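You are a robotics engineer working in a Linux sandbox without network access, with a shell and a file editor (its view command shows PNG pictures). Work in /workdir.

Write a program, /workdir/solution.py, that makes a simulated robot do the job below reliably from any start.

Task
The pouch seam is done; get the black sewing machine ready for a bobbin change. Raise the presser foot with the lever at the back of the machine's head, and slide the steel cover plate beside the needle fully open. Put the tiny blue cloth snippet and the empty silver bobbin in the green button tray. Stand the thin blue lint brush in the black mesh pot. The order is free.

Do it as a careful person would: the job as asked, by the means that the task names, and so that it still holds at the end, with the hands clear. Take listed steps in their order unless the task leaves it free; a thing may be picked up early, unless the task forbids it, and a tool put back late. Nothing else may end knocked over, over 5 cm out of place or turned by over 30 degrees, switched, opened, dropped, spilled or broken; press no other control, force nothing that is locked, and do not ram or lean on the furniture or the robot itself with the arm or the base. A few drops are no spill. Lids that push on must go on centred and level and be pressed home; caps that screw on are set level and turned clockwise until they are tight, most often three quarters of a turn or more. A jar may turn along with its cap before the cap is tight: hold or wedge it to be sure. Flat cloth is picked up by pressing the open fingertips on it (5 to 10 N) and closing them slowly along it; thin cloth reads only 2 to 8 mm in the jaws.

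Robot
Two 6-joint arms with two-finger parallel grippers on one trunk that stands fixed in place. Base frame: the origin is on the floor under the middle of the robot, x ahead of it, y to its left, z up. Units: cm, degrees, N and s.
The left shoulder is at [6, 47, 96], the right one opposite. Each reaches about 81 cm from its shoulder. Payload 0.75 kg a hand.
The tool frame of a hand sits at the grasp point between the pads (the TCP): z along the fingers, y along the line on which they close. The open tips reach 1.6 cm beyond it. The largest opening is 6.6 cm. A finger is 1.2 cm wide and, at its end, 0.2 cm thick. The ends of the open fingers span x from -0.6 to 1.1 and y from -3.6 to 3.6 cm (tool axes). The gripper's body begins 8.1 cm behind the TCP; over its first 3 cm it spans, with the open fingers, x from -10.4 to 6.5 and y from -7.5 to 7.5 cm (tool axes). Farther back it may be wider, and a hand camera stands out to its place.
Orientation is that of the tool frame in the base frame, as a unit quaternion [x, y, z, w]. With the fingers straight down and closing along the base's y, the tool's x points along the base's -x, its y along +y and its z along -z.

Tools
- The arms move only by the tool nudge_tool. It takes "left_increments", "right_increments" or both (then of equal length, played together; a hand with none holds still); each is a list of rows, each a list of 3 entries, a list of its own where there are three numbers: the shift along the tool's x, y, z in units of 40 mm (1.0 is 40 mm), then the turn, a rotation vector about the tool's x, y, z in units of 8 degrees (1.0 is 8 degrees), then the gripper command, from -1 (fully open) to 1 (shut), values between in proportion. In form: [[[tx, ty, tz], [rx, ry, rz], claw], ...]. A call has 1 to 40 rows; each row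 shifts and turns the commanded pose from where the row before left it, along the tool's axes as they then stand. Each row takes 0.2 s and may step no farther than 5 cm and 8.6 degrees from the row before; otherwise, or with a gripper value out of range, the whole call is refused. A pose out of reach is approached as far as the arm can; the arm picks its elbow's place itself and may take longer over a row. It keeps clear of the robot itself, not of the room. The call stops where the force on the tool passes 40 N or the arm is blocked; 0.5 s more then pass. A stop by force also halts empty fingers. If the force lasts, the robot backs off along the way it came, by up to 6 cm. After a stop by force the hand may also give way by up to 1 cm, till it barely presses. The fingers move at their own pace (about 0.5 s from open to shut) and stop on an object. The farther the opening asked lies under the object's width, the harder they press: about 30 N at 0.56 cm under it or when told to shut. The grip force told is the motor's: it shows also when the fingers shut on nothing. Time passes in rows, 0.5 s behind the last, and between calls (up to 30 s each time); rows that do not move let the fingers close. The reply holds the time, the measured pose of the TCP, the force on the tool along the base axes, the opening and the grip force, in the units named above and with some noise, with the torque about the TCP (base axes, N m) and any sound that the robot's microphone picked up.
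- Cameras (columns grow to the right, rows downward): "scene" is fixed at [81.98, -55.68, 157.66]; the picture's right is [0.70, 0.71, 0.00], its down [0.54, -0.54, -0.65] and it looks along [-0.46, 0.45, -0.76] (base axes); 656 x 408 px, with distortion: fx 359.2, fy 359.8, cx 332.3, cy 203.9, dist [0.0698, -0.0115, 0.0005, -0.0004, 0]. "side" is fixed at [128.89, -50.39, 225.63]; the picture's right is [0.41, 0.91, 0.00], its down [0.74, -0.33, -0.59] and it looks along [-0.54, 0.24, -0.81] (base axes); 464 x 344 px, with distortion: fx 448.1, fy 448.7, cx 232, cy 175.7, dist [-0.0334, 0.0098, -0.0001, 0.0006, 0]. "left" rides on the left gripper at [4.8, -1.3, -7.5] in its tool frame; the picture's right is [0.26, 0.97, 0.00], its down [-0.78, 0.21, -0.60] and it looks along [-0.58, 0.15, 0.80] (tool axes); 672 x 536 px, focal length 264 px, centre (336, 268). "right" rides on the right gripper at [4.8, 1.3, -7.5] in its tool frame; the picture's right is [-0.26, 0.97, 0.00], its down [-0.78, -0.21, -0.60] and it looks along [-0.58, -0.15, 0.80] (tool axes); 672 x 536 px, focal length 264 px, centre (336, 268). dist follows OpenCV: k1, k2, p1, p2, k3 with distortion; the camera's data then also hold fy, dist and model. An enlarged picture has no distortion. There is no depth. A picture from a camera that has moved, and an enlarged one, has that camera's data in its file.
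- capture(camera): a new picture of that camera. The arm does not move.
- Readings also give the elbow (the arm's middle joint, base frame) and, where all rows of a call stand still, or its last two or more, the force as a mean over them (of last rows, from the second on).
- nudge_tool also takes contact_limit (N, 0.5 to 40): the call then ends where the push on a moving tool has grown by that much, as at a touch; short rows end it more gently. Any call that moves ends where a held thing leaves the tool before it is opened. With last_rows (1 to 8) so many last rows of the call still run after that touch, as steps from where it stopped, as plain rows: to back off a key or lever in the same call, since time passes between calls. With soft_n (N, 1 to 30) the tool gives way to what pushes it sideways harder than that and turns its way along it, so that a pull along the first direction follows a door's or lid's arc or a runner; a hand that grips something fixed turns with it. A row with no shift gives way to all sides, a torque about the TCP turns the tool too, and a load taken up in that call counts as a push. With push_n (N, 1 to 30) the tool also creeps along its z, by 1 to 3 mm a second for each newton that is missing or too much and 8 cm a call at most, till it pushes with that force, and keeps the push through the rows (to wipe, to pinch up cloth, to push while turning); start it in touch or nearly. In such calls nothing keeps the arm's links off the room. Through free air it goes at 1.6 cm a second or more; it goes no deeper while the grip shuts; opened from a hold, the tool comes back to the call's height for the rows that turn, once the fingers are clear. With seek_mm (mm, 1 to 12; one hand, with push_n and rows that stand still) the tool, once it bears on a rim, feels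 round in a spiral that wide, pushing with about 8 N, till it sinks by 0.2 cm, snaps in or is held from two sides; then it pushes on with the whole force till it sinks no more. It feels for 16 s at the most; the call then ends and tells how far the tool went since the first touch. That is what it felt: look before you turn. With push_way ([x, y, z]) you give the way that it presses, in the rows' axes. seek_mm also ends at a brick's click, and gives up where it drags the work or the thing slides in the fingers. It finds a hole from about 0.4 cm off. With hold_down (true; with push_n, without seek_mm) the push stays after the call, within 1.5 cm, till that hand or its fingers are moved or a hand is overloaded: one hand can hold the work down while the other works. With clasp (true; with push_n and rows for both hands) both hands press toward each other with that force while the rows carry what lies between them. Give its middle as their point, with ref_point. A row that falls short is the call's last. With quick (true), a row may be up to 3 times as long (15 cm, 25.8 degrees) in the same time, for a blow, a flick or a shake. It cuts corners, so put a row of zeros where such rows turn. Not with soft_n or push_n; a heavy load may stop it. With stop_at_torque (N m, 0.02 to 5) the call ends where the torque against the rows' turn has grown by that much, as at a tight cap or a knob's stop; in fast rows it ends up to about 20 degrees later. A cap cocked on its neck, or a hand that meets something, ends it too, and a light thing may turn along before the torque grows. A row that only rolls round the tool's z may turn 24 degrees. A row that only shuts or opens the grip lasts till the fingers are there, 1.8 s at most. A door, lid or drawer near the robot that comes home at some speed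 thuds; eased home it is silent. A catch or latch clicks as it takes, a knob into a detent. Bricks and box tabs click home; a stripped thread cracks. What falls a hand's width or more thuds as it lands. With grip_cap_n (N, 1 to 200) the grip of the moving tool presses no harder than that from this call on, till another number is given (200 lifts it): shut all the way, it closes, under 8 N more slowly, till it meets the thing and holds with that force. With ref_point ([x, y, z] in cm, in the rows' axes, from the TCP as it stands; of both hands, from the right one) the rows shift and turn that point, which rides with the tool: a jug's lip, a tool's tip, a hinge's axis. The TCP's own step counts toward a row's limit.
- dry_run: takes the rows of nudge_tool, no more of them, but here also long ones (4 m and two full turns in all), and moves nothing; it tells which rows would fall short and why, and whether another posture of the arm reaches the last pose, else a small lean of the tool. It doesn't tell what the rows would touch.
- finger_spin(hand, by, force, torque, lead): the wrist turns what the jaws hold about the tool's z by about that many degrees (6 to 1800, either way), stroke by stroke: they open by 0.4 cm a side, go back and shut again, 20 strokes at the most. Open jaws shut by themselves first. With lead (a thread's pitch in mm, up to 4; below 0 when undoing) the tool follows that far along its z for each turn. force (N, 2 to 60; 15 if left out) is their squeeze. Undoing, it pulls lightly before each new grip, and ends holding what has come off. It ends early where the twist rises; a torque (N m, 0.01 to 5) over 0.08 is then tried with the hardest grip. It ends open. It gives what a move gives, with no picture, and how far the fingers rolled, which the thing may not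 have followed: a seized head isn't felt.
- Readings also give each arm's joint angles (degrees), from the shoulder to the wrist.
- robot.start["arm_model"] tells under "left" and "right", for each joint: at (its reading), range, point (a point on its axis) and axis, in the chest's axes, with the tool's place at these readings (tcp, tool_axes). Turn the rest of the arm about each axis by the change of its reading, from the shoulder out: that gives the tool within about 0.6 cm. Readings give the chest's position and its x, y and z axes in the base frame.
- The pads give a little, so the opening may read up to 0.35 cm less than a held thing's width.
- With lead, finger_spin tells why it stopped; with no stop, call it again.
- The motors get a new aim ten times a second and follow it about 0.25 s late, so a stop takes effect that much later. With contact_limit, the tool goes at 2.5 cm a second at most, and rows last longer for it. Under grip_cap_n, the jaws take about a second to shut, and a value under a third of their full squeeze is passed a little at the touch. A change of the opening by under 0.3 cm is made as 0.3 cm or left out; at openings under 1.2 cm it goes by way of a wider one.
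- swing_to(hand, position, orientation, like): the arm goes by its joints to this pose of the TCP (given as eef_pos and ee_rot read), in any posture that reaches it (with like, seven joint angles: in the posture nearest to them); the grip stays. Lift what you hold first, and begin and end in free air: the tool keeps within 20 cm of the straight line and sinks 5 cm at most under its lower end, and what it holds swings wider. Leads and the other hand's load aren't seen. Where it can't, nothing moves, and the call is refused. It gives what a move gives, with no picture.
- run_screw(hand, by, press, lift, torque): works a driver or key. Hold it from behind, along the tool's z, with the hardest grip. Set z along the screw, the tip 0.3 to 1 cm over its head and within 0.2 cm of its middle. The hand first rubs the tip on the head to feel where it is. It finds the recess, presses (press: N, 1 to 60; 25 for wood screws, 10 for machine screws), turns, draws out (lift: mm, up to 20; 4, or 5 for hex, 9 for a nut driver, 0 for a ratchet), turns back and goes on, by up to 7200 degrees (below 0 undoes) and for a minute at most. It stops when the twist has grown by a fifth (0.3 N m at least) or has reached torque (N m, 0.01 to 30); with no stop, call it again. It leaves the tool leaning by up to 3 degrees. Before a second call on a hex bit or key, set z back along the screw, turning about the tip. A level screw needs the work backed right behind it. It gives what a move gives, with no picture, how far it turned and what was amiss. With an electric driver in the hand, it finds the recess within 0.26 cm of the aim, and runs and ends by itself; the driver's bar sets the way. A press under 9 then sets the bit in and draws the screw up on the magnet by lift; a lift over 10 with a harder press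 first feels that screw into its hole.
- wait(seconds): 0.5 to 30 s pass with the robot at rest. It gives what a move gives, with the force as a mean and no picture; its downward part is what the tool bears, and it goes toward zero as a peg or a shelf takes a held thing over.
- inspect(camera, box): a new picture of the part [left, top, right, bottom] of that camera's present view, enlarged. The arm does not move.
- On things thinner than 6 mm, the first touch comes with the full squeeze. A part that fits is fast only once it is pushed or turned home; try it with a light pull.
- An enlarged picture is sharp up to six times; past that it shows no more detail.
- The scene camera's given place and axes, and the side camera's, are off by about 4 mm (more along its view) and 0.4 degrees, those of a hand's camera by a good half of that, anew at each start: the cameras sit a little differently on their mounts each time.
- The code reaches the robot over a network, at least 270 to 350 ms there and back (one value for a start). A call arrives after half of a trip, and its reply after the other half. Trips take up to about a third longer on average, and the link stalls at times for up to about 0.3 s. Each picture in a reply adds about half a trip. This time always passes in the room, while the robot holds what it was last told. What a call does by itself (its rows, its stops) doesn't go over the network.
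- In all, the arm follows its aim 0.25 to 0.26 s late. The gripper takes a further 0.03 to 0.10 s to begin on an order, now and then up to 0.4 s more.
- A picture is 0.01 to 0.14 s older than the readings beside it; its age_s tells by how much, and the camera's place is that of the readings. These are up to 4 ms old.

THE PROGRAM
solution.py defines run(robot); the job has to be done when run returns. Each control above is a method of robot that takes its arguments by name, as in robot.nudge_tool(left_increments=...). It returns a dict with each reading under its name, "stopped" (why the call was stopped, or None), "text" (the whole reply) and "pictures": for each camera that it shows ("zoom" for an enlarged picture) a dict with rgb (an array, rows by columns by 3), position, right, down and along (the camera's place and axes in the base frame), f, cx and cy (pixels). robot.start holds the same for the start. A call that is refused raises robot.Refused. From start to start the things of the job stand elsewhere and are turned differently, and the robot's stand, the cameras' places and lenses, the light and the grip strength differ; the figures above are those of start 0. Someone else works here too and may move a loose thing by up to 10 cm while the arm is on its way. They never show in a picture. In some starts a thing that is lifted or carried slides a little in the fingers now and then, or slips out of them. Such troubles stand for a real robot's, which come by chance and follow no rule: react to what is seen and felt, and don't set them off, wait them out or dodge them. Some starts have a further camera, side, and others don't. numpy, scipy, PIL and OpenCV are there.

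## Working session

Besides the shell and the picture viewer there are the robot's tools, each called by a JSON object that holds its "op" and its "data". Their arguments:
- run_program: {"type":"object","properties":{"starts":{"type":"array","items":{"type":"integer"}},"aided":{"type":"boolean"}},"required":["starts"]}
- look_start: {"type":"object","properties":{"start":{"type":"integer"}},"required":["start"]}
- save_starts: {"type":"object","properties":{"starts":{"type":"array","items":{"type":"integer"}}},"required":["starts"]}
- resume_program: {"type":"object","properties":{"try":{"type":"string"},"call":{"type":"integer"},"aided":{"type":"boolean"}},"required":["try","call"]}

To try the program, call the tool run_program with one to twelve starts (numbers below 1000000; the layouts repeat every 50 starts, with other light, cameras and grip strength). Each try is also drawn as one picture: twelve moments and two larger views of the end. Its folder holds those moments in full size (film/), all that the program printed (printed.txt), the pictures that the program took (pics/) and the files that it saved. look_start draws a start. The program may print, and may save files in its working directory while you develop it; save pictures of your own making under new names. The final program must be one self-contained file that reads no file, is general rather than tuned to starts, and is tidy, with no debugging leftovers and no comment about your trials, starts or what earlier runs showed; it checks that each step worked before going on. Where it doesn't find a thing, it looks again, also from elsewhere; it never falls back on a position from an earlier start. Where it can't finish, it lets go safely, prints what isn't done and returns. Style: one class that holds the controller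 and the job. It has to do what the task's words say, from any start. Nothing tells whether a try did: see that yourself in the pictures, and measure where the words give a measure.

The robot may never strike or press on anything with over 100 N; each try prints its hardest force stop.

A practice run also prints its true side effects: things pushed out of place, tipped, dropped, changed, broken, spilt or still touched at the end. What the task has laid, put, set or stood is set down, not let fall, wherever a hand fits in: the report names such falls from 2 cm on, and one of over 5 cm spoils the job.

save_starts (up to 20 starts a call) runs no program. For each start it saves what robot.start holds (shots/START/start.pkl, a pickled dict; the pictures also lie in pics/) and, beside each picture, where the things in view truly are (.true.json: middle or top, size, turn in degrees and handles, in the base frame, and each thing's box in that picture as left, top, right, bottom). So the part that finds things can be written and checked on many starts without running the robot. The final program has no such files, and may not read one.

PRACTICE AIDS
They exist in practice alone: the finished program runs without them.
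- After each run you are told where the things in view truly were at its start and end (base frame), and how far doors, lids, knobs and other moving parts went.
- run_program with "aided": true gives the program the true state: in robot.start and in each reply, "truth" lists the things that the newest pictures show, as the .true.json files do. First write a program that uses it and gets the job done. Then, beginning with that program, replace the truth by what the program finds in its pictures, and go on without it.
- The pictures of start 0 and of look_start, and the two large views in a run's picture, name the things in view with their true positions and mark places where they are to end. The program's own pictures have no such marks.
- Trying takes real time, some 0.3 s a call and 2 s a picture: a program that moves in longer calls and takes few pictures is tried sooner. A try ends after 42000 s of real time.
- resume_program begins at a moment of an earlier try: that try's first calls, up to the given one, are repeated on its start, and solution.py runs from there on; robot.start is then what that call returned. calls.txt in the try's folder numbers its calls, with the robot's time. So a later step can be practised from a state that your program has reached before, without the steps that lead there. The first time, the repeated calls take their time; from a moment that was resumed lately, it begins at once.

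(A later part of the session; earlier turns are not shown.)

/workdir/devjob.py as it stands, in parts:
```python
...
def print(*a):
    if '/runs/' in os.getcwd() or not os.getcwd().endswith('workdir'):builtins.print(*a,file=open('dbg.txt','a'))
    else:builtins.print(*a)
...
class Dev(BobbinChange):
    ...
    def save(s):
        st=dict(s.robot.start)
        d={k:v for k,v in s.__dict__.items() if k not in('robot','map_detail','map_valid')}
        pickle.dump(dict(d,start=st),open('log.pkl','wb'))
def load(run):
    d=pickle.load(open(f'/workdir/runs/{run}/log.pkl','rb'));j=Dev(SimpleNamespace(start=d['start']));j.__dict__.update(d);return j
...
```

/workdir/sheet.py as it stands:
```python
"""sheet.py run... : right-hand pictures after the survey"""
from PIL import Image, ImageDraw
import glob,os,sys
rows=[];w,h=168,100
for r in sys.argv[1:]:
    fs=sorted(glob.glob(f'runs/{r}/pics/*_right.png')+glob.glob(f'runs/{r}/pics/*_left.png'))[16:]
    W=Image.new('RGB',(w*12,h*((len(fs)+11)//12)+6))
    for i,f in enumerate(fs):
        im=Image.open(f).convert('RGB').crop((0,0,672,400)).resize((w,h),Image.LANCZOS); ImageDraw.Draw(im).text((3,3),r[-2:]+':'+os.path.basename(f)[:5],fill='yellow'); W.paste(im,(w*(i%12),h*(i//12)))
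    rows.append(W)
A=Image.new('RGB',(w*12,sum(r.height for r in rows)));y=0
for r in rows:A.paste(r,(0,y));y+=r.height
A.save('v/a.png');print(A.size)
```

View /workdir/v/a.png

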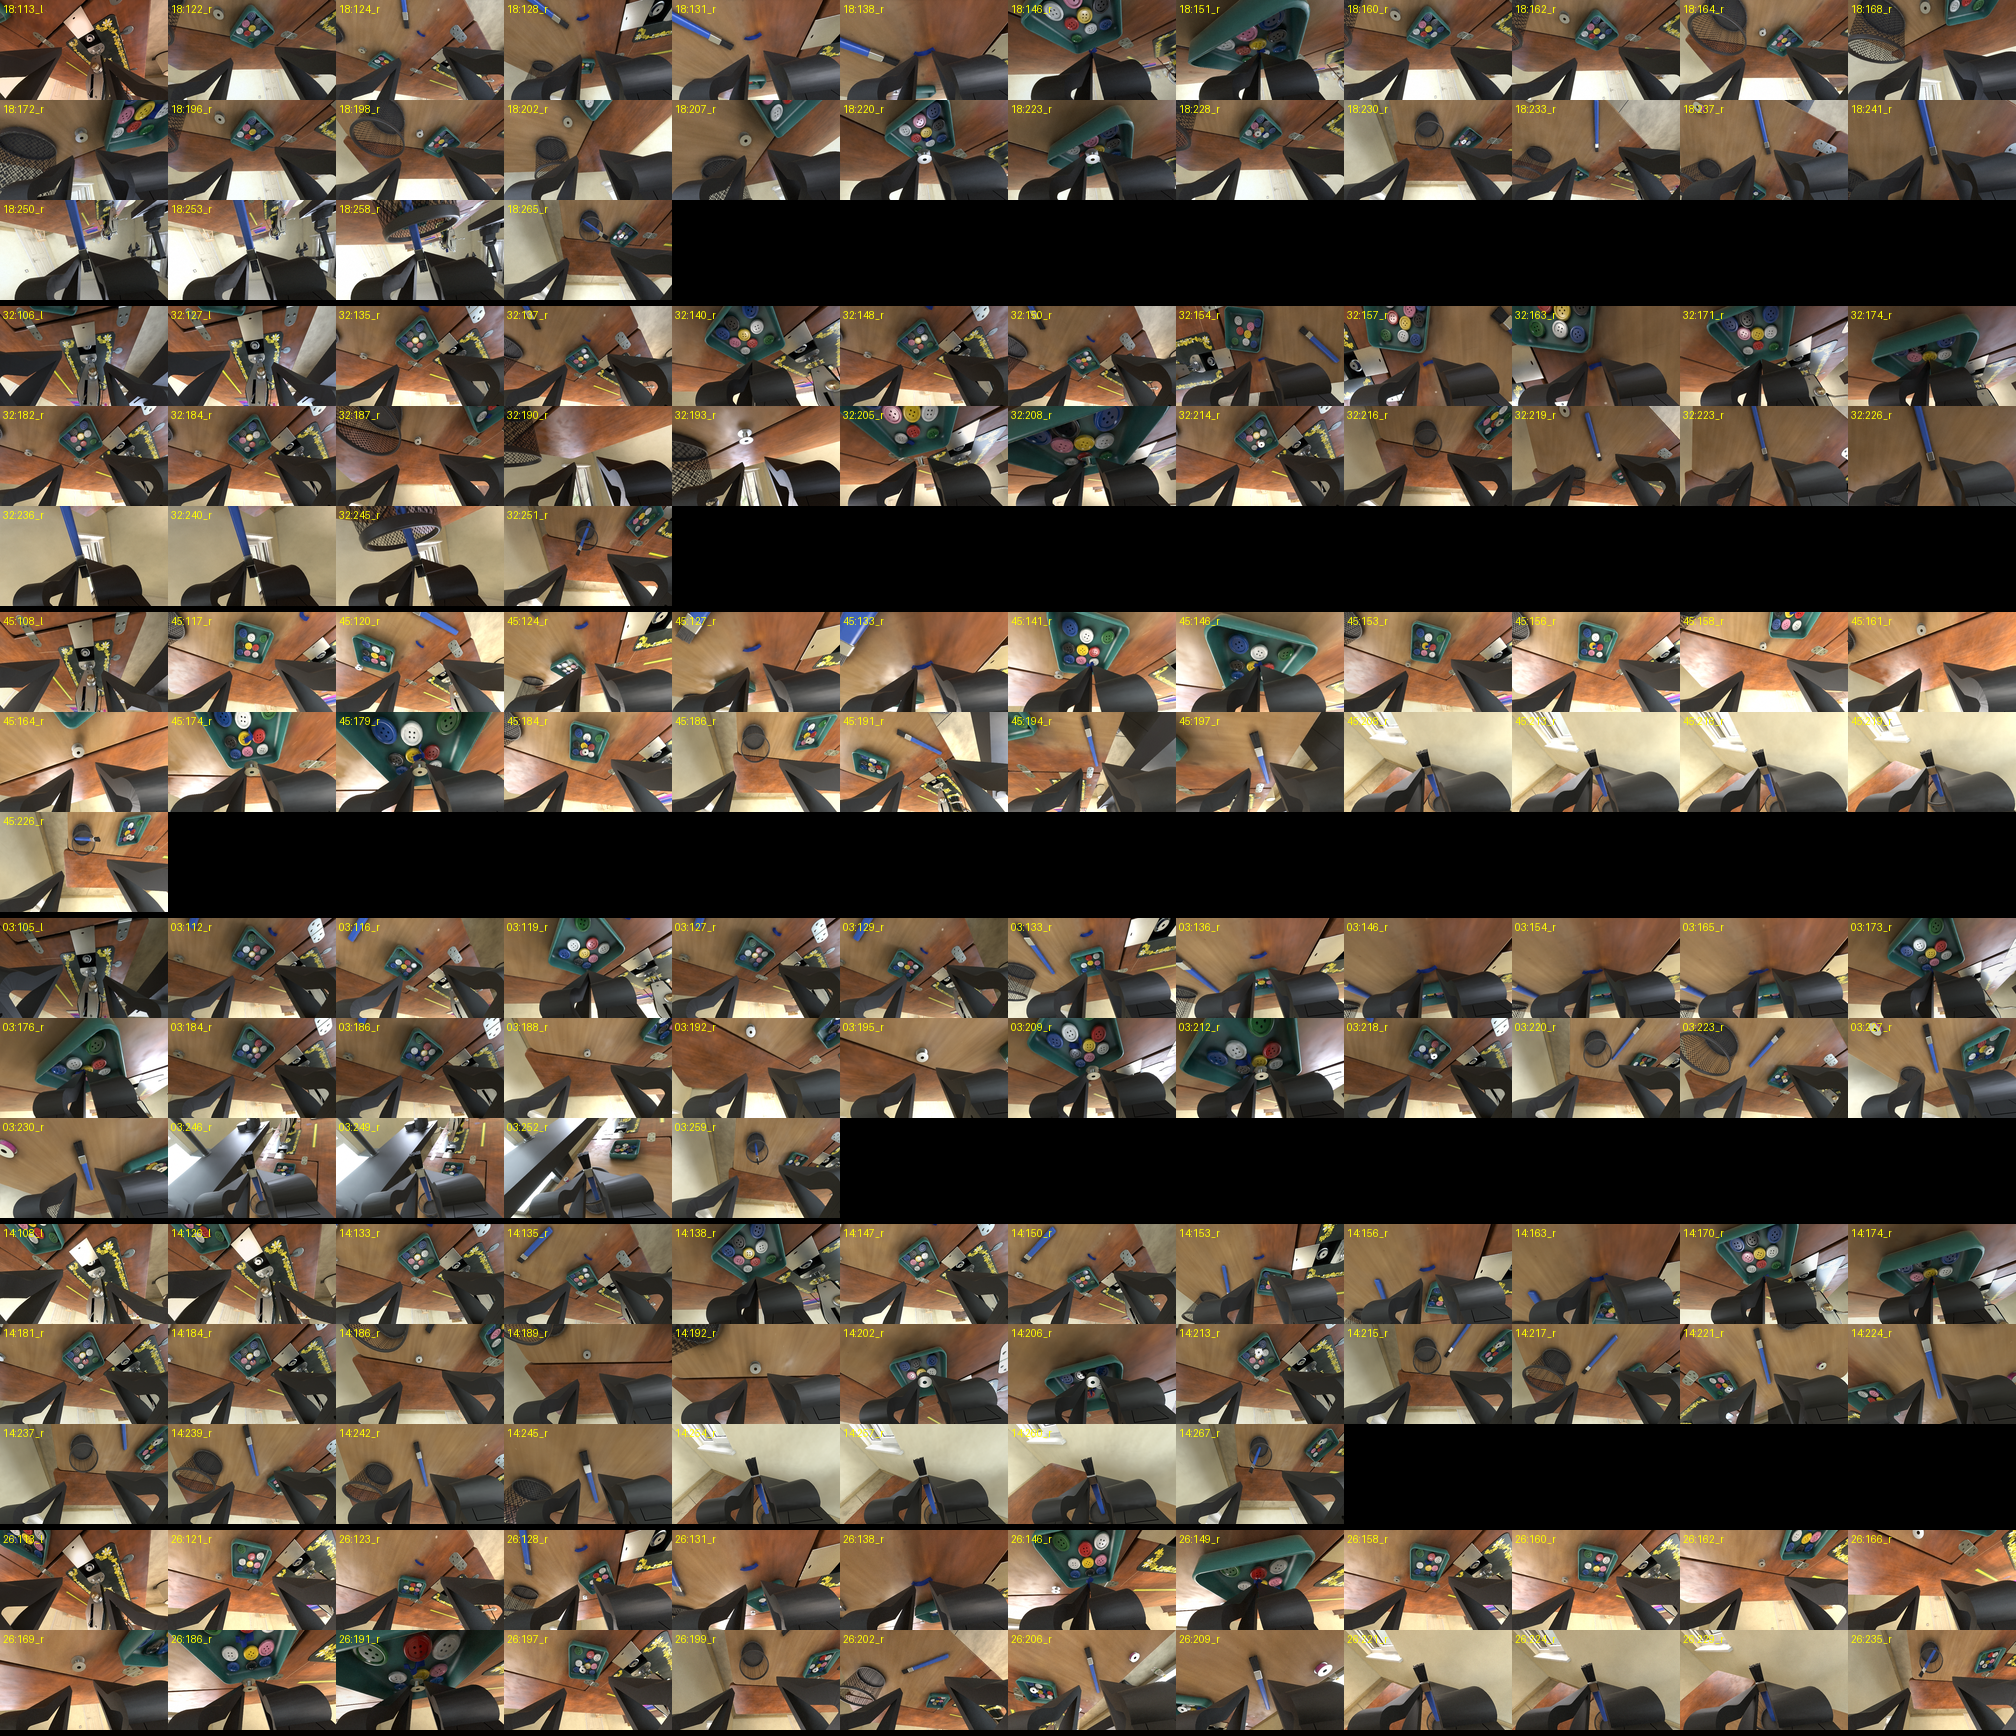

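```bash
cd /workdir && python sheet.py 068_start538 068_start548 068_start549 068_start507 068_start517 068_start541; ls runs/067_start718/pics | grep png | sed -n '44,70p' | tr '\n' ' '
```

```text
(2016, 1836)
168_right.png 171_zoom.png 172_right.png 183_zoom.png 184_zoom.png 185_zoom.png 186_zoom.png 187_zoom.png 188_zoom.png 189_zoom.png 190_zoom.png 191_zoom.png 196_right.png 198_right.png 201_zoom.png 202_right.png 206_zoom.png 207_right.png 219_zoom.png 220_right.png 222_zoom.png 223_right.png 228_right.png 230_right.png 233_right.png 236_zoom.png 237_right.png 
```

View /workdir/v/a.png

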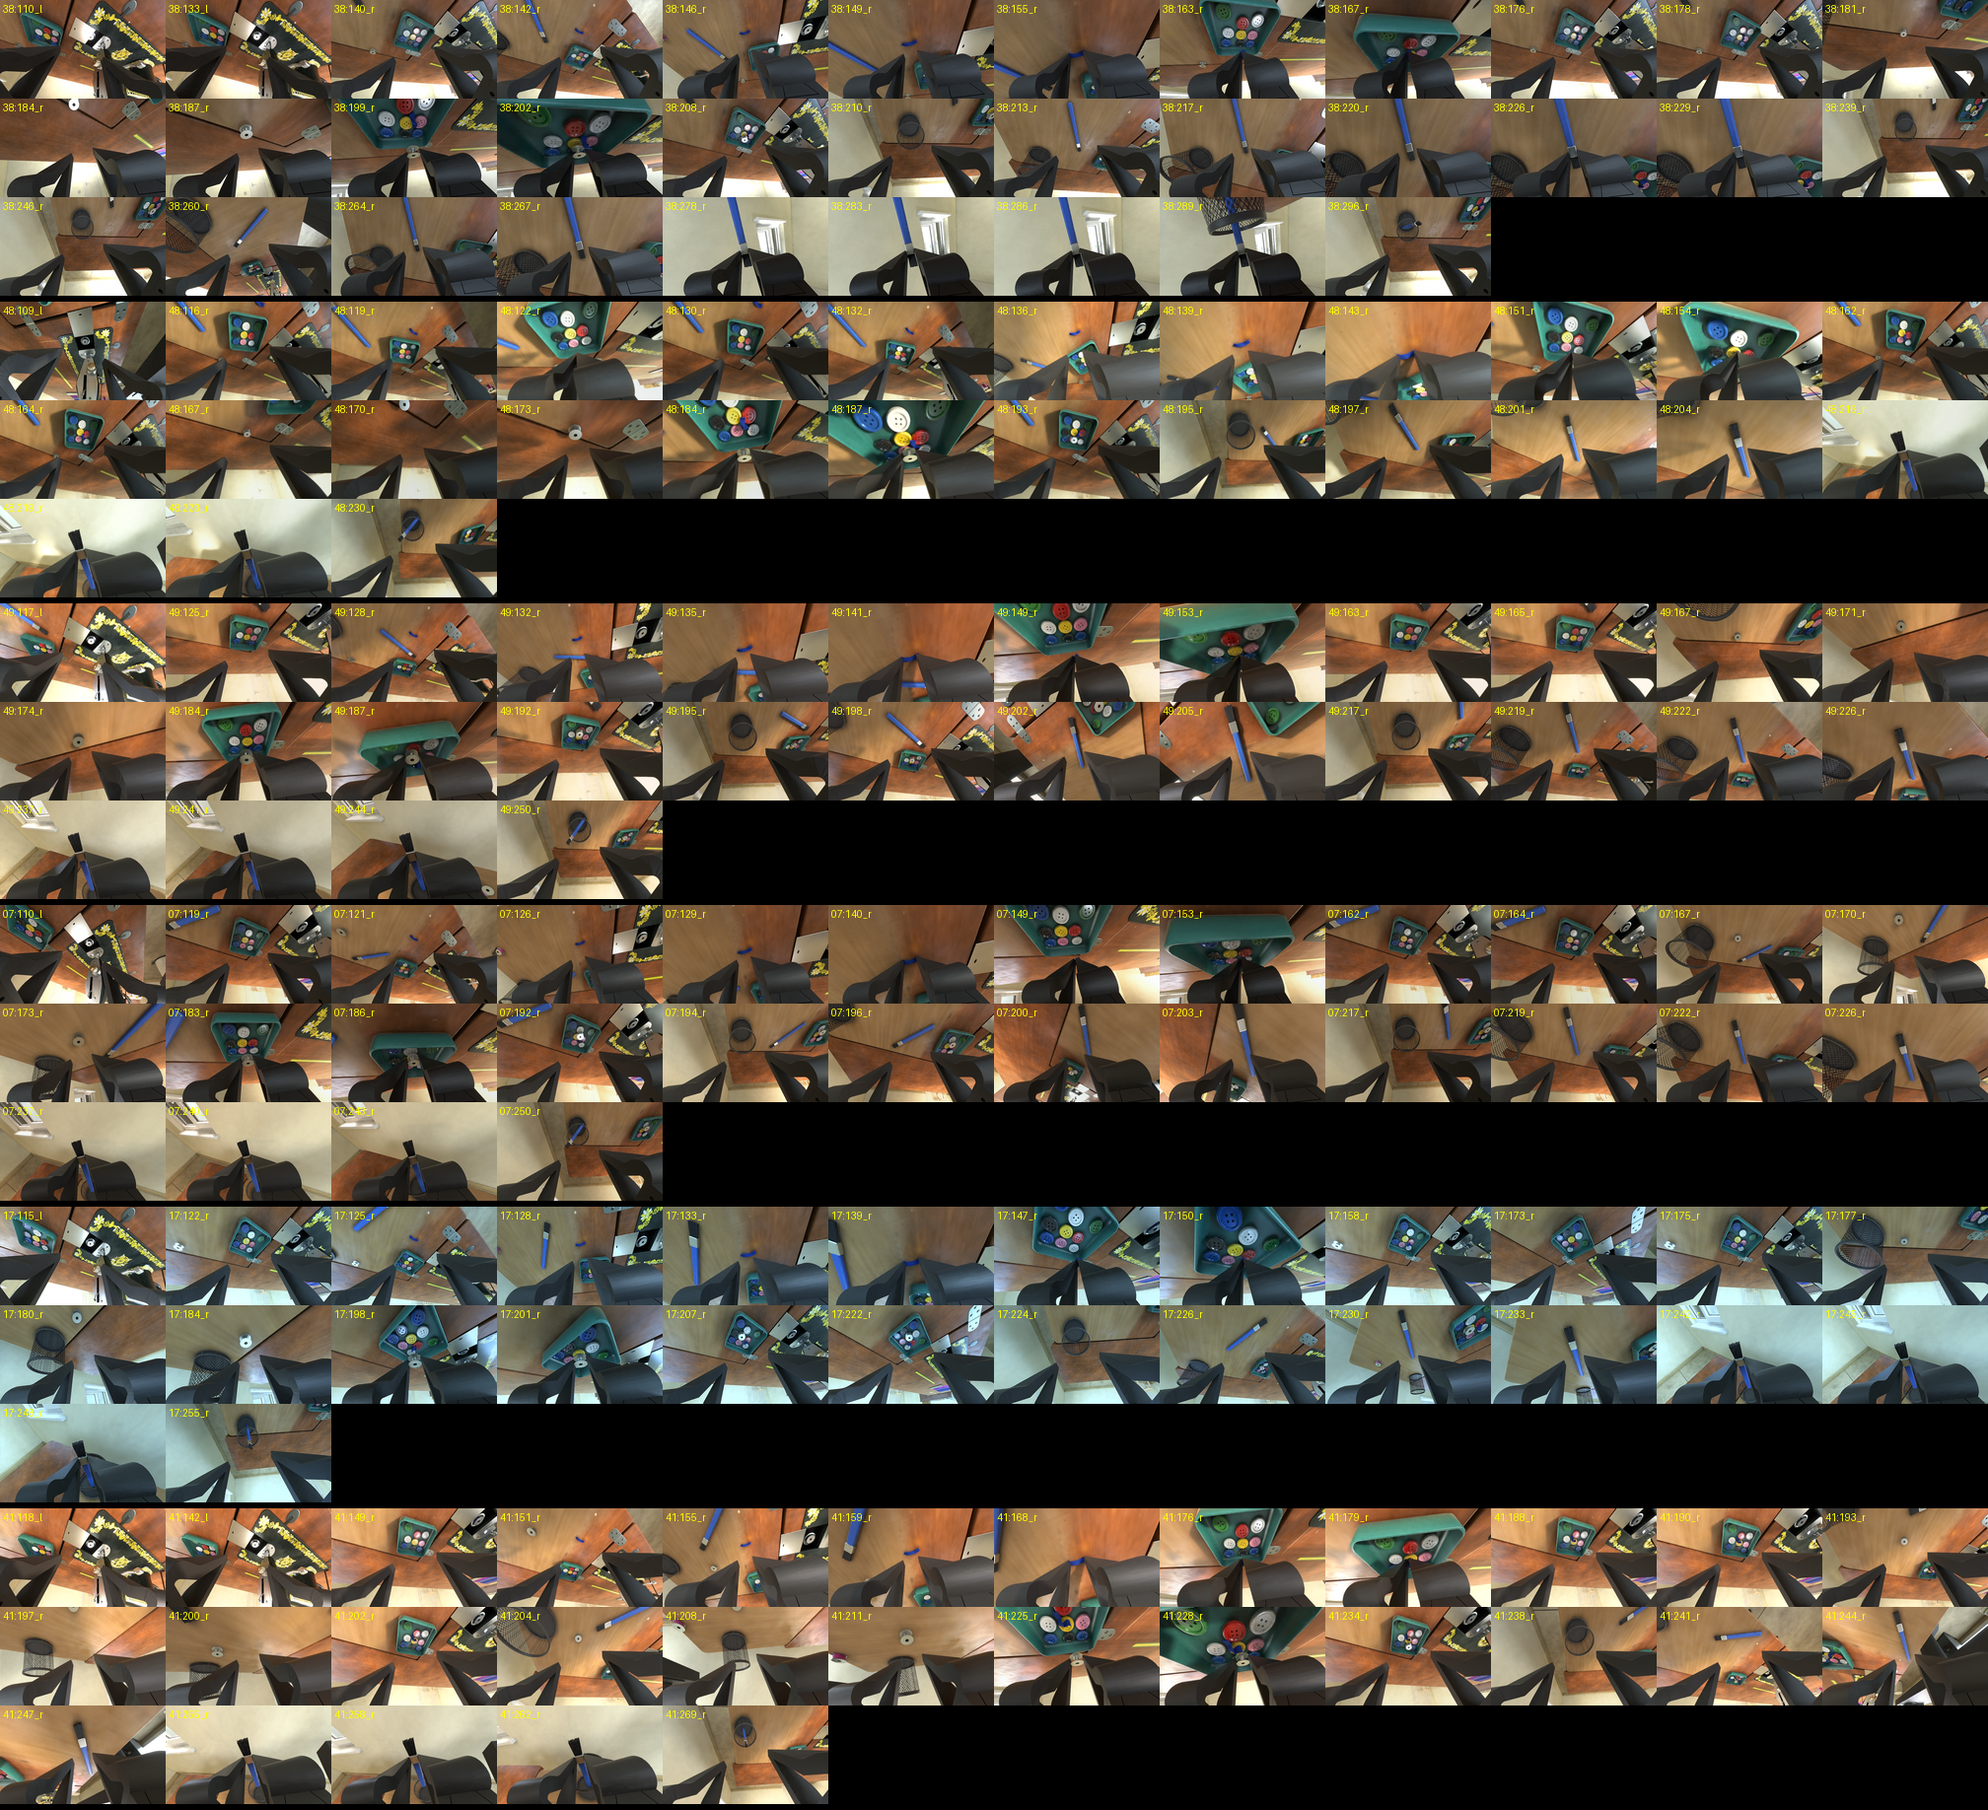

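```bash
cd /workdir && ls runs/068_start538/pics | grep png | awk -F_ '$1>=213 && $1<=296' | tr '\n' ' '; echo; sed -n 190,228p runs/068_start538/calls.txt | tr '\n' ';'; echo; ls runs/068_start538/film; cat > t64.py <<'E'
import sys,glob,os
from PIL import Image, ImageDraw
items=[('068_start538',n) for n in (216,226,227,229,239,251,252,259,278,279,283,284)]+[('068_start541',n) for n in (196,197,199,200)]
W=Image.new('RGB',(4*480,4*330))
for i,(r,n) in enumerate(items):
    fs=glob.glob(f'runs/{r}/pics/{n}_*.png')
    if not fs:continue
    im=Image.open(fs[0]).convert('RGB');im.thumbnail((480,330))
    ImageDraw.Draw(im).text((3,3),f'{r[-3:]}:{os.path.basename(fs[0])}',fill='yellow');W.paste(im,(480*(i%4),330*(i//4)))
W.save('v/a.png')
E
python t64.py
```

```text
213_right.png 216_zoom.png 217_right.png 219_zoom.png 220_right.png 226_right.png 227_zoom.png 228_zoom.png 229_right.png 239_right.png 242_zoom.png 246_right.png 250_zoom.png 251_zoom.png 252_zoom.png 253_zoom.png 254_zoom.png 255_zoom.png 256_zoom.png 257_zoom.png 260_right.png 263_zoom.png 264_right.png 266_zoom.png 267_right.png 278_right.png 279_zoom.png 283_right.png 284_zoom.png 285_zoom.png 286_right.png 288_zoom.png 289_right.png 296_right.png 
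190 386.0 s capture;191 386.6 s inspect;192 388.0 s inspect;193 388.8 s capture;194 390.7 s nudge_tool;195 391.9 s nudge_tool;196 393.2 s nudge_tool;197 394.5 s nudge_tool;198 396.2 s nudge_tool;199 397.2 s nudge_tool;200 398.7 s nudge_tool;201 401.8 s nudge_tool;202 402.2 s capture;203 406.9 s nudge_tool;204 409.6 s nudge_tool;205 410.0 s inspect;206 415.1 s nudge_tool;207 416.2 s nudge_tool;208 416.6 s capture;209 421.6 s nudge_tool;210 422.7 s nudge_tool;211 425.4 s nudge_tool;212 425.8 s inspect;213 426.4 s inspect;214 427.0 s inspect;215 427.6 s inspect;216 428.1 s inspect;217 428.7 s inspect;218 429.3 s inspect;219 429.9 s inspect;220 435.8 s nudge_tool;221 436.9 s nudge_tool;222 437.2 s capture;223 445.0 s nudge_tool;224 445.4 s inspect;225 446.3 s capture;226 448.8 s nudge_tool;227 449.2 s inspect;228 450.5 s capture;
00_0s.png
01_30s.png
02_56s.png
03_80s.png
04_107s.png
05_139s.png
06_174s.png
07_220s.png
08_284s.png
09_335s.png
10_415s.png
11_510s.png
```

View /workdir/v/a.png

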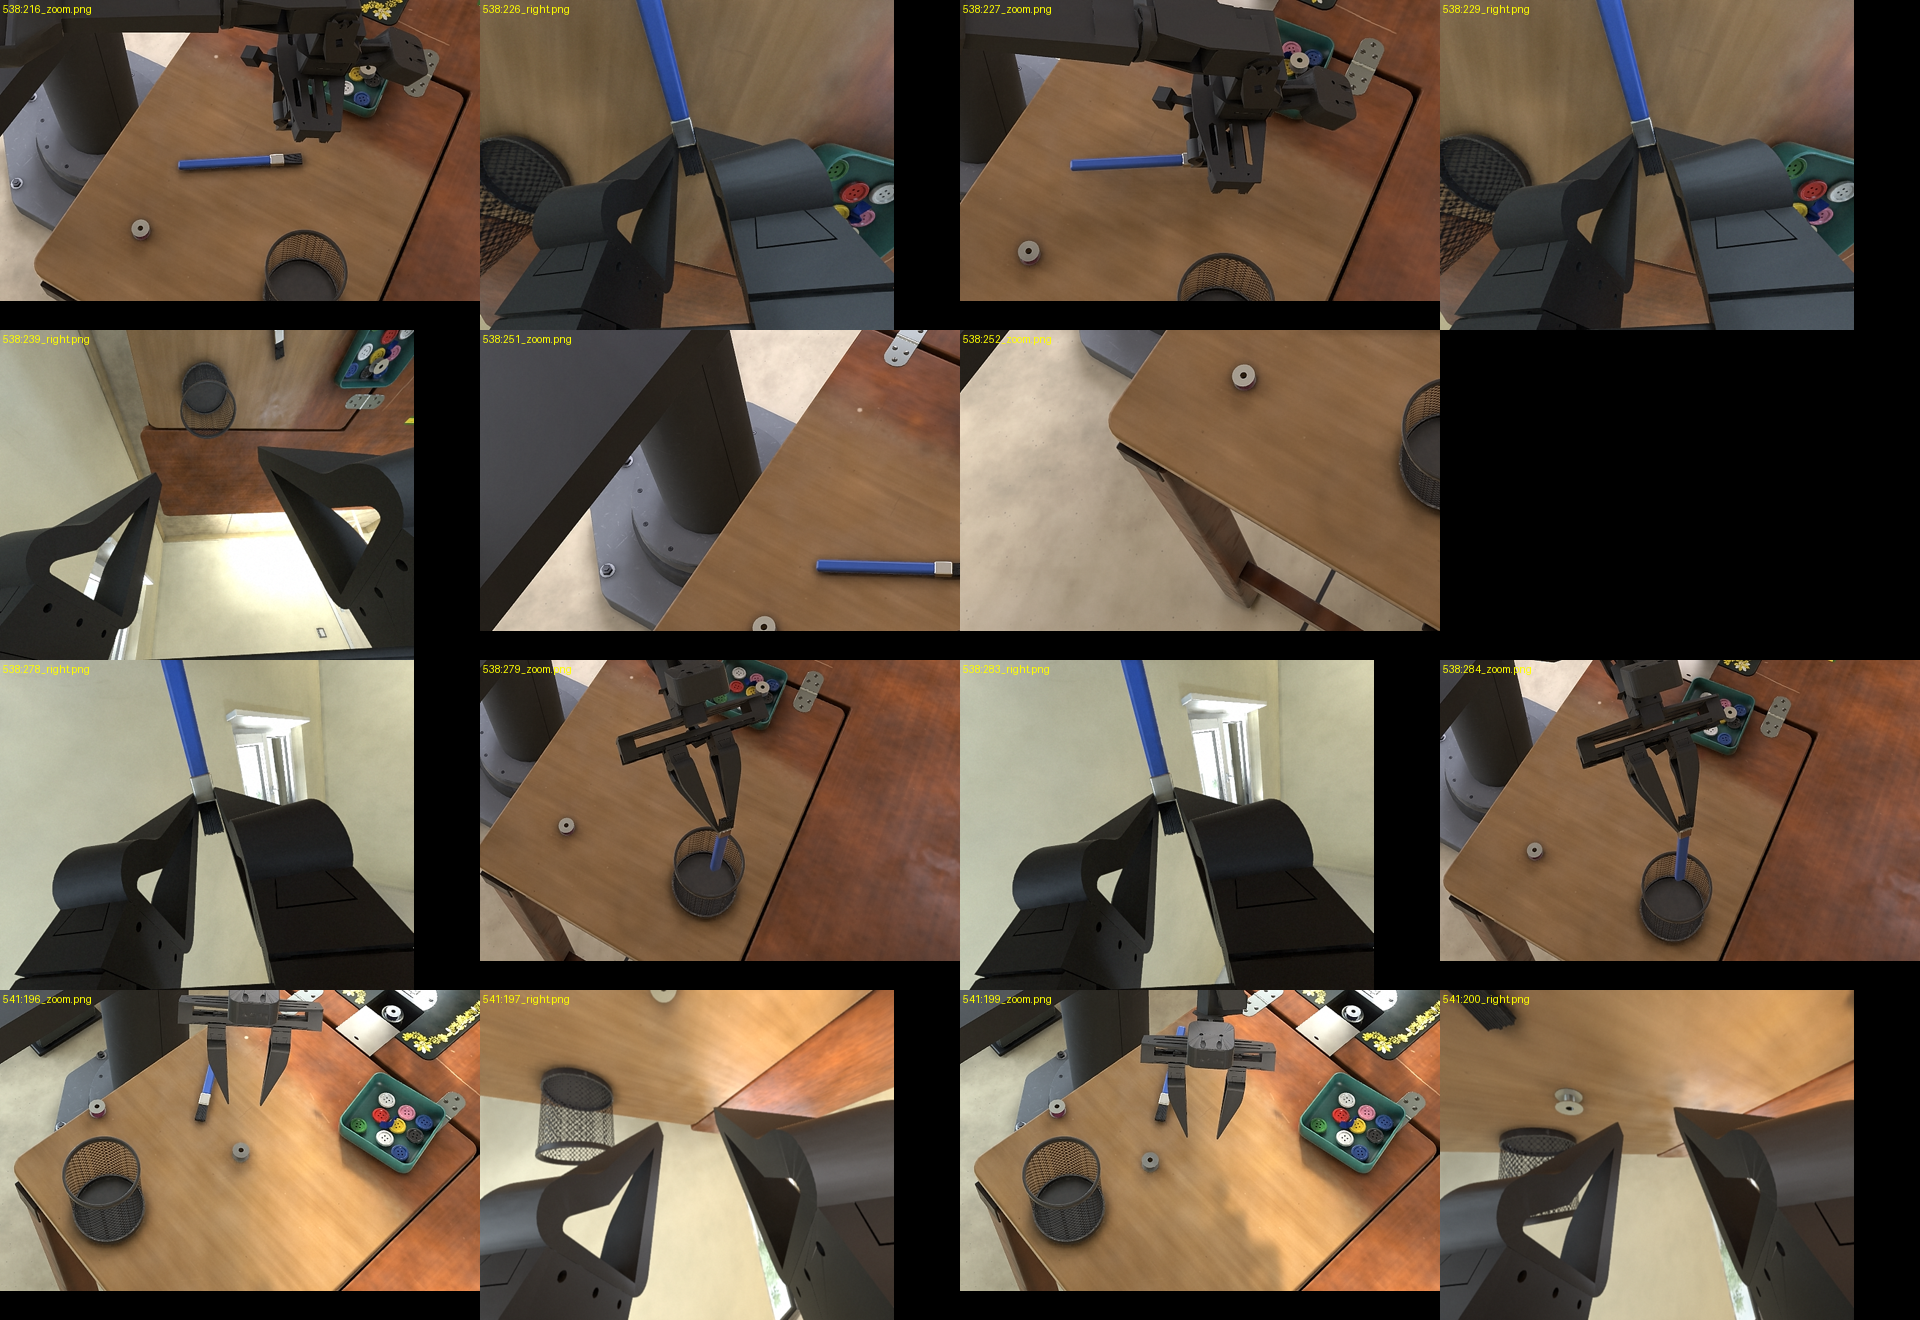

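```bash
cd /workdir && ls runs/067_start745/pics | grep png | awk -F_ '$1>=197 && $1<=226' | tr '\n' ' ' && cat > solution.py <<'E'
def run(robot):
    s = robot.start
    print({k: s.get(k) for k in ("clock", "stopped", "right_eef_pos", "right_gripper_width", "right_finger_force", "sound")})
    print(s.get("text", "")[:300])
E
```

```text
197_right.png 208_right.png 209_zoom.png 213_right.png 214_zoom.png 215_zoom.png 216_right.png 218_zoom.png 219_right.png 226_right.png 
```

{"op": "resume_program", "data": {"try": "068_start538", "call": 197}}

```text
start 538: the program ran to its end; ended at 395 s after 0 calls; force stops 0; side effects: none; picture: runs/069_start538/film.png
truly, at the start (base frame, cm): presser foot lever middle [39.9, 15.3, 83.9], turned to -0.0 degrees (shut 0.0, open 80.0); slide plate middle [45.0, 10.6, 75.9], slid to 0.0 (shut 0.0, open 5.2); cloth snippet middle [42.2, -7.9, 76.0], its own corners [[42.8, -8.7, 75.8], [42.5, -6.6, 75.8], [41.7, -6.5, 76.0], [41.8, -9.0, 76.2]], 100% lying open; button tray middle [51.5, -2.3, 77.1], turned -178.0 degrees; empty bobbin middle [65.0, -13.0, 76.4], turned -7.0 degrees; lint brush middle [45.0, -19.9, 76.2], turned 32.0 degrees; pen pot middle [58.3, -30.8, 80.7], turned 100.0 degrees; foot pressure screw middle [43.2, 15.4, 95.6], turned to 0.0 degrees (shut -180.0, open 180.0); thread take-up lever middle [45.0, 13.7, 92.0], slid to -0.0 (shut -3.5, open 1.2); thread tension dial middle [43.1, 12.8, 86.1], turned to 0.0 degrees (shut -120.0, open 120.0); needle bar middle [44.6, 15.1, 86.5], slid to 0.77 (shut -0.3, open 2.9); presser foot middle [43.4, 15.0, 81.6], slid to -0.0 (shut 0.0, open 1.0); navy thread spool middle [45.0, 36.8, 96.8], turned 90.0 degrees; button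 middle [49.3, 0.5, 76.4], turned -109.0 degrees; pink bobbin middle [39.0, -32.8, 76.4], turned 90.0 degrees; table leaf middle [47.9, -20.1, 74.9], turned to -0.0 degrees (shut 0.0, open 119.0)
truly, at the end (base frame, cm): presser foot lever middle [38.0, 15.3, 88.2], turned to 80.0 degrees (shut 0.0, open 80.0); slide plate middle [45.0, 5.4, 75.9], slid to 5.2 (shut 0.0, open 5.2); cloth snippet middle [51.5, -0.8, 76.8], its own corners [[51.9, -0.5, 77.2], [51.0, -0.3, 76.9], [50.5, -0.7, 76.3], [52.5, -0.8, 76.3]], 70% lying open; button tray middle [51.6, -2.6, 77.1], turned -177.0 degrees; empty bobbin middle [53.6, -1.2, 77.1], turned -28.0 degrees; lint brush middle [46.6, -21.9, 76.2], turned 27.0 degrees; pen pot middle [58.3, -30.8, 80.7], turned 100.0 degrees; table leaf middle [47.9, -20.1, 74.9], turned to -0.0 degrees (shut 0.0, open 119.0); button middle [48.6, -5.2, 76.4], turned 114.0 degrees; button middle [52.1, -4.6, 76.4], turned 77.0 degrees; button middle [54.6, -5.1, 76.4], turned 40.0 degrees; button middle [49.9, -2.2, 76.4], turned 3.0 degrees; button middle [52.5, -1.9, 76.4], turned -35.0 degrees; button middle [54.7, -1.9, 76.4], turned -71.0 degrees; button middle [49.3, 0.2, 76.4], turned -108.0 degrees; button middle [52.1, 0.5, 76.4], turned -145.0 degrees
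truly, parts that move: presser foot lever turns from 0 (shut) to 80 (open) degrees: -0 at the start, -0 to 80 on the way, 80 at the end; slide plate slides from 0 (shut) to 52 (open) mm: 0 at the start, 0 to 52 on the way, 52 at the end; foot pressure screw turns from -180 (shut) to 180 (open) degrees: 0 at the start, 0 to 0 on the way, 0 at the end; thread take-up lever slides from -35 (shut) to 12 (open) mm: -0 at the start, -0 to -0 on the way, -0 at the end; thread tension dial turns from -120 (shut) to 120 (open) degrees: 0 at the start, 0 to 0 on the way, 0 at the end; needle bar slides from -3 (shut) to 29 (open) mm: 7.7 at the start, 7.7 to 7.7 on the way, 7.7 at the end; presser foot slides from 0 (shut) to 10 (open) mm: -0 at the start, -0 to 8.3 on the way, 8.3 at the end; table leaf turns from 0 (shut) to 119 (open) degrees: -0 at the start, -0 to -0 on the way, -0 at the end
{'clock': 394.5, 'stopped': None, 'right_eef_pos': [49.9, -17.36, 82.18], 'right_gripper_width': 2.6, 'right_finger_force': 0.1, 'sound': None}
clock: 394.5
left_eef_pos: [11.92, 70.36, 111.8]
left_ee_rot: [-0.633, 0.773, -0.03, -0.018]
left_force: [0.6, -0.6, 0.0]
left_mean force: [0.06, 0.01, -0.06]
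left_wrist_torque: [-0.01, 0.02, 0.0]
left_gripper_width: 6.6
left_finger_force: 0.0
left_joint angles: [-77.0, -18.9, 0.0, 98.5, 1.5, 104.2,
```

{"op": "resume_program", "data": {"try": "068_start538", "call": 194}}

```text
start 538: the program ran to its end; ended at 391 s after 0 calls; force stops 0; side effects: none; picture: runs/070_start538/film.png
truly, at the start (base frame, cm): presser foot lever middle [39.9, 15.3, 83.9], turned to -0.0 degrees (shut 0.0, open 80.0); slide plate middle [45.0, 10.6, 75.9], slid to 0.0 (shut 0.0, open 5.2); cloth snippet middle [42.2, -7.9, 76.0], its own corners [[42.8, -8.7, 75.8], [42.5, -6.6, 75.8], [41.7, -6.5, 76.0], [41.8, -9.0, 76.2]], 100% lying open; button tray middle [51.5, -2.3, 77.1], turned -178.0 degrees; empty bobbin middle [65.0, -13.0, 76.4], turned -7.0 degrees; lint brush middle [45.0, -19.9, 76.2], turned 32.0 degrees; pen pot middle [58.3, -30.8, 80.7], turned 100.0 degrees; foot pressure screw middle [43.2, 15.4, 95.6], turned to 0.0 degrees (shut -180.0, open 180.0); thread take-up lever middle [45.0, 13.7, 92.0], slid to -0.0 (shut -3.5, open 1.2); thread tension dial middle [43.1, 12.8, 86.1], turned to 0.0 degrees (shut -120.0, open 120.0); needle bar middle [44.6, 15.1, 86.5], slid to 0.77 (shut -0.3, open 2.9); presser foot middle [43.4, 15.0, 81.6], slid to -0.0 (shut 0.0, open 1.0); navy thread spool middle [45.0, 36.8, 96.8], turned 90.0 degrees; button middle [49.3, 0.5, 76.4], turned -109.0 degrees; pink bobbin middle [39.0, -32.8, 76.4], turned 90.0 degrees; table leaf middle [47.9, -20.1, 74.9], turned to -0.0 degrees (shut 0.0, open 119.0)
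truly, at the end (base frame, cm): presser foot lever middle [38.0, 15.3, 88.2], turned to 80.0 degrees (shut 0.0, open 80.0); slide plate middle [45.0, 5.4, 75.9], slid to 5.2 (shut 0.0, open 5.2); cloth snippet middle [51.5, -0.8, 76.8], its own corners [[51.9, -0.5, 77.2], [51.0, -0.3, 76.9], [50.5, -0.7, 76.3], [52.5, -0.8, 76.3]], 70% lying open; button tray middle [51.6, -2.6, 77.1], turned -177.0 degrees; empty bobbin middle [53.6, -1.2, 77.1], turned -28.0 degrees; lint brush middle [45.4, -19.7, 76.3], turned 31.0 degrees; pen pot middle [58.3, -30.8, 80.7], turned 100.0 degrees; table leaf middle [47.9, -20.1, 74.9], turned to -0.0 degrees (shut 0.0, open 119.0); button middle [48.6, -5.2, 76.4], turned 114.0 degrees; button middle [52.1, -4.6, 76.4], turned 77.0 degrees; button middle [54.6, -5.1, 76.4], turned 40.0 degrees; button middle [49.9, -2.2, 76.4], turned 3.0 degrees; button middle [52.5, -1.9, 76.4], turned -35.0 degrees; button middle [54.7, -1.9, 76.4], turned -71.0 degrees; button middle [49.3, 0.2, 76.4], turned -108.0 degrees; button middle [52.1, 0.5, 76.4], turned -145.0 degrees
truly, parts that move: presser foot lever turns from 0 (shut) to 80 (open) degrees: -0 at the start, -0 to 80 on the way, 80 at the end; slide plate slides from 0 (shut) to 52 (open) mm: 0 at the start, 0 to 52 on the way, 52 at the end; foot pressure screw turns from -180 (shut) to 180 (open) degrees: 0 at the start, 0 to 0 on the way, 0 at the end; thread take-up lever slides from -35 (shut) to 12 (open) mm: -0 at the start, -0 to -0 on the way, -0 at the end; thread tension dial turns from -120 (shut) to 120 (open) degrees: 0 at the start, 0 to 0 on the way, 0 at the end; needle bar slides from -3 (shut) to 29 (open) mm: 7.7 at the start, 7.7 to 7.7 on the way, 7.7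 at the end; presser foot slides from 0 (shut) to 10 (open) mm: -0 at the start, -0 to 8.3 on the way, 8.3 at the end; table leaf turns from 0 (shut) to 119 (open) degrees: -0 at the start, -0 to -0 on the way, -0 at the end
{'clock': 390.7, 'stopped': None, 'right_eef_pos': [49.8, -17.34, 81.58], 'right_gripper_width': 1.28, 'right_finger_force': 0.4, 'sound': None}
clock: 390.7
left_eef_pos: [11.92, 70.36, 111.8]
left_ee_rot: [-0.633, 0.773, -0.03, -0.018]
left_force: [0.6, -0.6, 0.0]
left_wrist_torque: [0.0, -0.01, -0.01]
left_gripper_width: 6.6
left_finger_force: 0.0
left_joint angles: [-77.0, -18.9, 0.0, 98.5, 1.5, 104.2, 1.9]
left_elbow: [5.11, 43.0, 126.3
```

```bash
cd /workdir && cp final_v9.py solution.py && cmp solution.py final.py && python - <<'E'
import json,numpy as np
for n in (217,220,226,229):
    d=json.load(open(f'runs/068_start538/pics/{n}_right.json'));print(n,np.round(d['position'],2),np.round(d['along'],2))
E
sed -n 180,194p runs/068_start538/calls.txt | tr '\n' ';'; ls runs/070_start538 runs/070_start538/film; cat runs/070_start538/printed.txt
```

```text
217 [ 45.92 -17.89  96.94] [ 0.43  0.06 -0.9 ]
220 [ 46.14 -17.92  89.46] [ 0.45  0.06 -0.89]
226 [ 46.25 -17.76  88.17] [ 0.44  0.06 -0.89]
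229 [ 46.27 -17.74  88.3 ] [ 0.44  0.06 -0.89]
180 373.6 s inspect;181 374.7 s capture;182 376.9 s nudge_tool;183 377.2 s inspect;184 378.1 s capture;185 380.0 s nudge_tool;186 381.1 s nudge_tool;187 382.4 s nudge_tool;188 383.6 s nudge_tool;189 385.5 s nudge_tool;190 386.0 s capture;191 386.6 s inspect;192 388.0 s inspect;193 388.8 s capture;194 390.7 s nudge_tool;runs/070_start538:
calls.txt
film
film.png
printed.txt
solution.py

runs/070_start538/film:
00_0s.png
01_22s.png
02_50s.png
03_72s.png
04_91s.png
05_123s.png
06_148s.png
07_186s.png
08_220s.png
09_266s.png
10_335s.png
11_391s.png
{'clock': 390.7, 'stopped': None, 'right_eef_pos': [49.8, -17.34, 81.58], 'right_gripper_width': 1.28, 'right_finger_force': 0.4, 'sound': None}
clock: 390.7
left_eef_pos: [11.92, 70.36, 111.8]
left_ee_rot: [-0.633, 0.773, -0.03, -0.018]
left_force: [0.6, -0.6, 0.0]
left_wrist_torque: [0.0, -0.01, -0.01]
left_gripper_width: 6.6
left_finger_force: 0.0
left_joint angles: [-77.0, -18.9, 0.0, 98.5, 1.5, 104.2, 1.9]
left_elbow: [5.11, 43.0, 126.3
```

View /workdir/runs/070_start538/film.png

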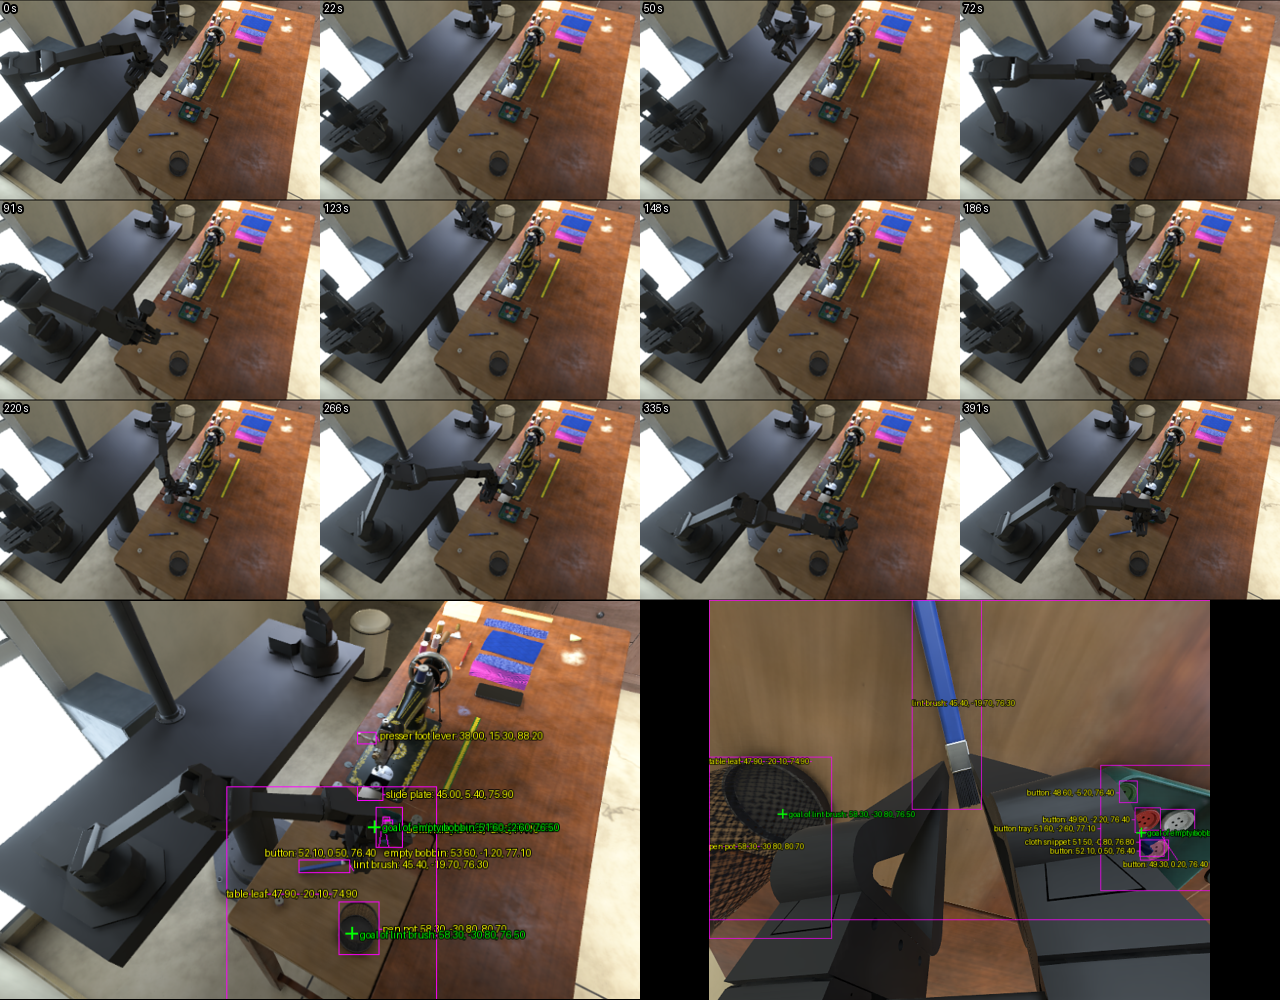

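```bash
cd /workdir && cmp solution.py runs/068_start541/solution.py && cmp solution.py runs/067_start718/solution.py && echo "same as tested"; grep -nE "^(import|from|class|def) " solution.py; grep -nE "open\(|pickle|truth|debug|\.say\(|imwrite|\.save\(|print\(" solution.py; grep -niE "#.*(trial|run [0-9]|start [0-9]|earlier run)" solution.py; python -c "import solution; print('imports ok')"
```

```text
same as tested
3:import itertools
4:import math
5:from functools import partial
6:from types import SimpleNamespace
8:import cv2
9:import numpy as np
10:from scipy.optimize import least_squares
11:from scipy.spatial.transform import Rotation
99:class BobbinChange:
1707:def run(robot):
622:    def footprint(self, view, grid, mask, height):
677:        for patch in self.patches(self.footprint(view, grid, teal, TRAY_HEIGHT / 2), grid)[:2]:
681:                            * cv2.dilate(self.footprint(view, near, teal, height), np.ones((5, 5)))
704:        blue = self.footprint(view, grid, self.blueness(view.rgb), BRUSH_HEIGHT / 2)
734:        blue = self.footprint(view, grid, self.blueness(view.rgb), 0.2)
784:        wood = self.footprint(view, grid, self.woodiness(view.rgb), 0.5).astype(np.float32)
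803:            blue, old = (self.footprint(view, cells, self.blueness(view.rgb), BUTTON_TOP - TOP)[:140, :140]
1684:            print("Refused:", refusal)
1704:        print("Not done: " + "; ".join(STEPS[name] for name in undone) if undone else "All done.")
imports ok
```

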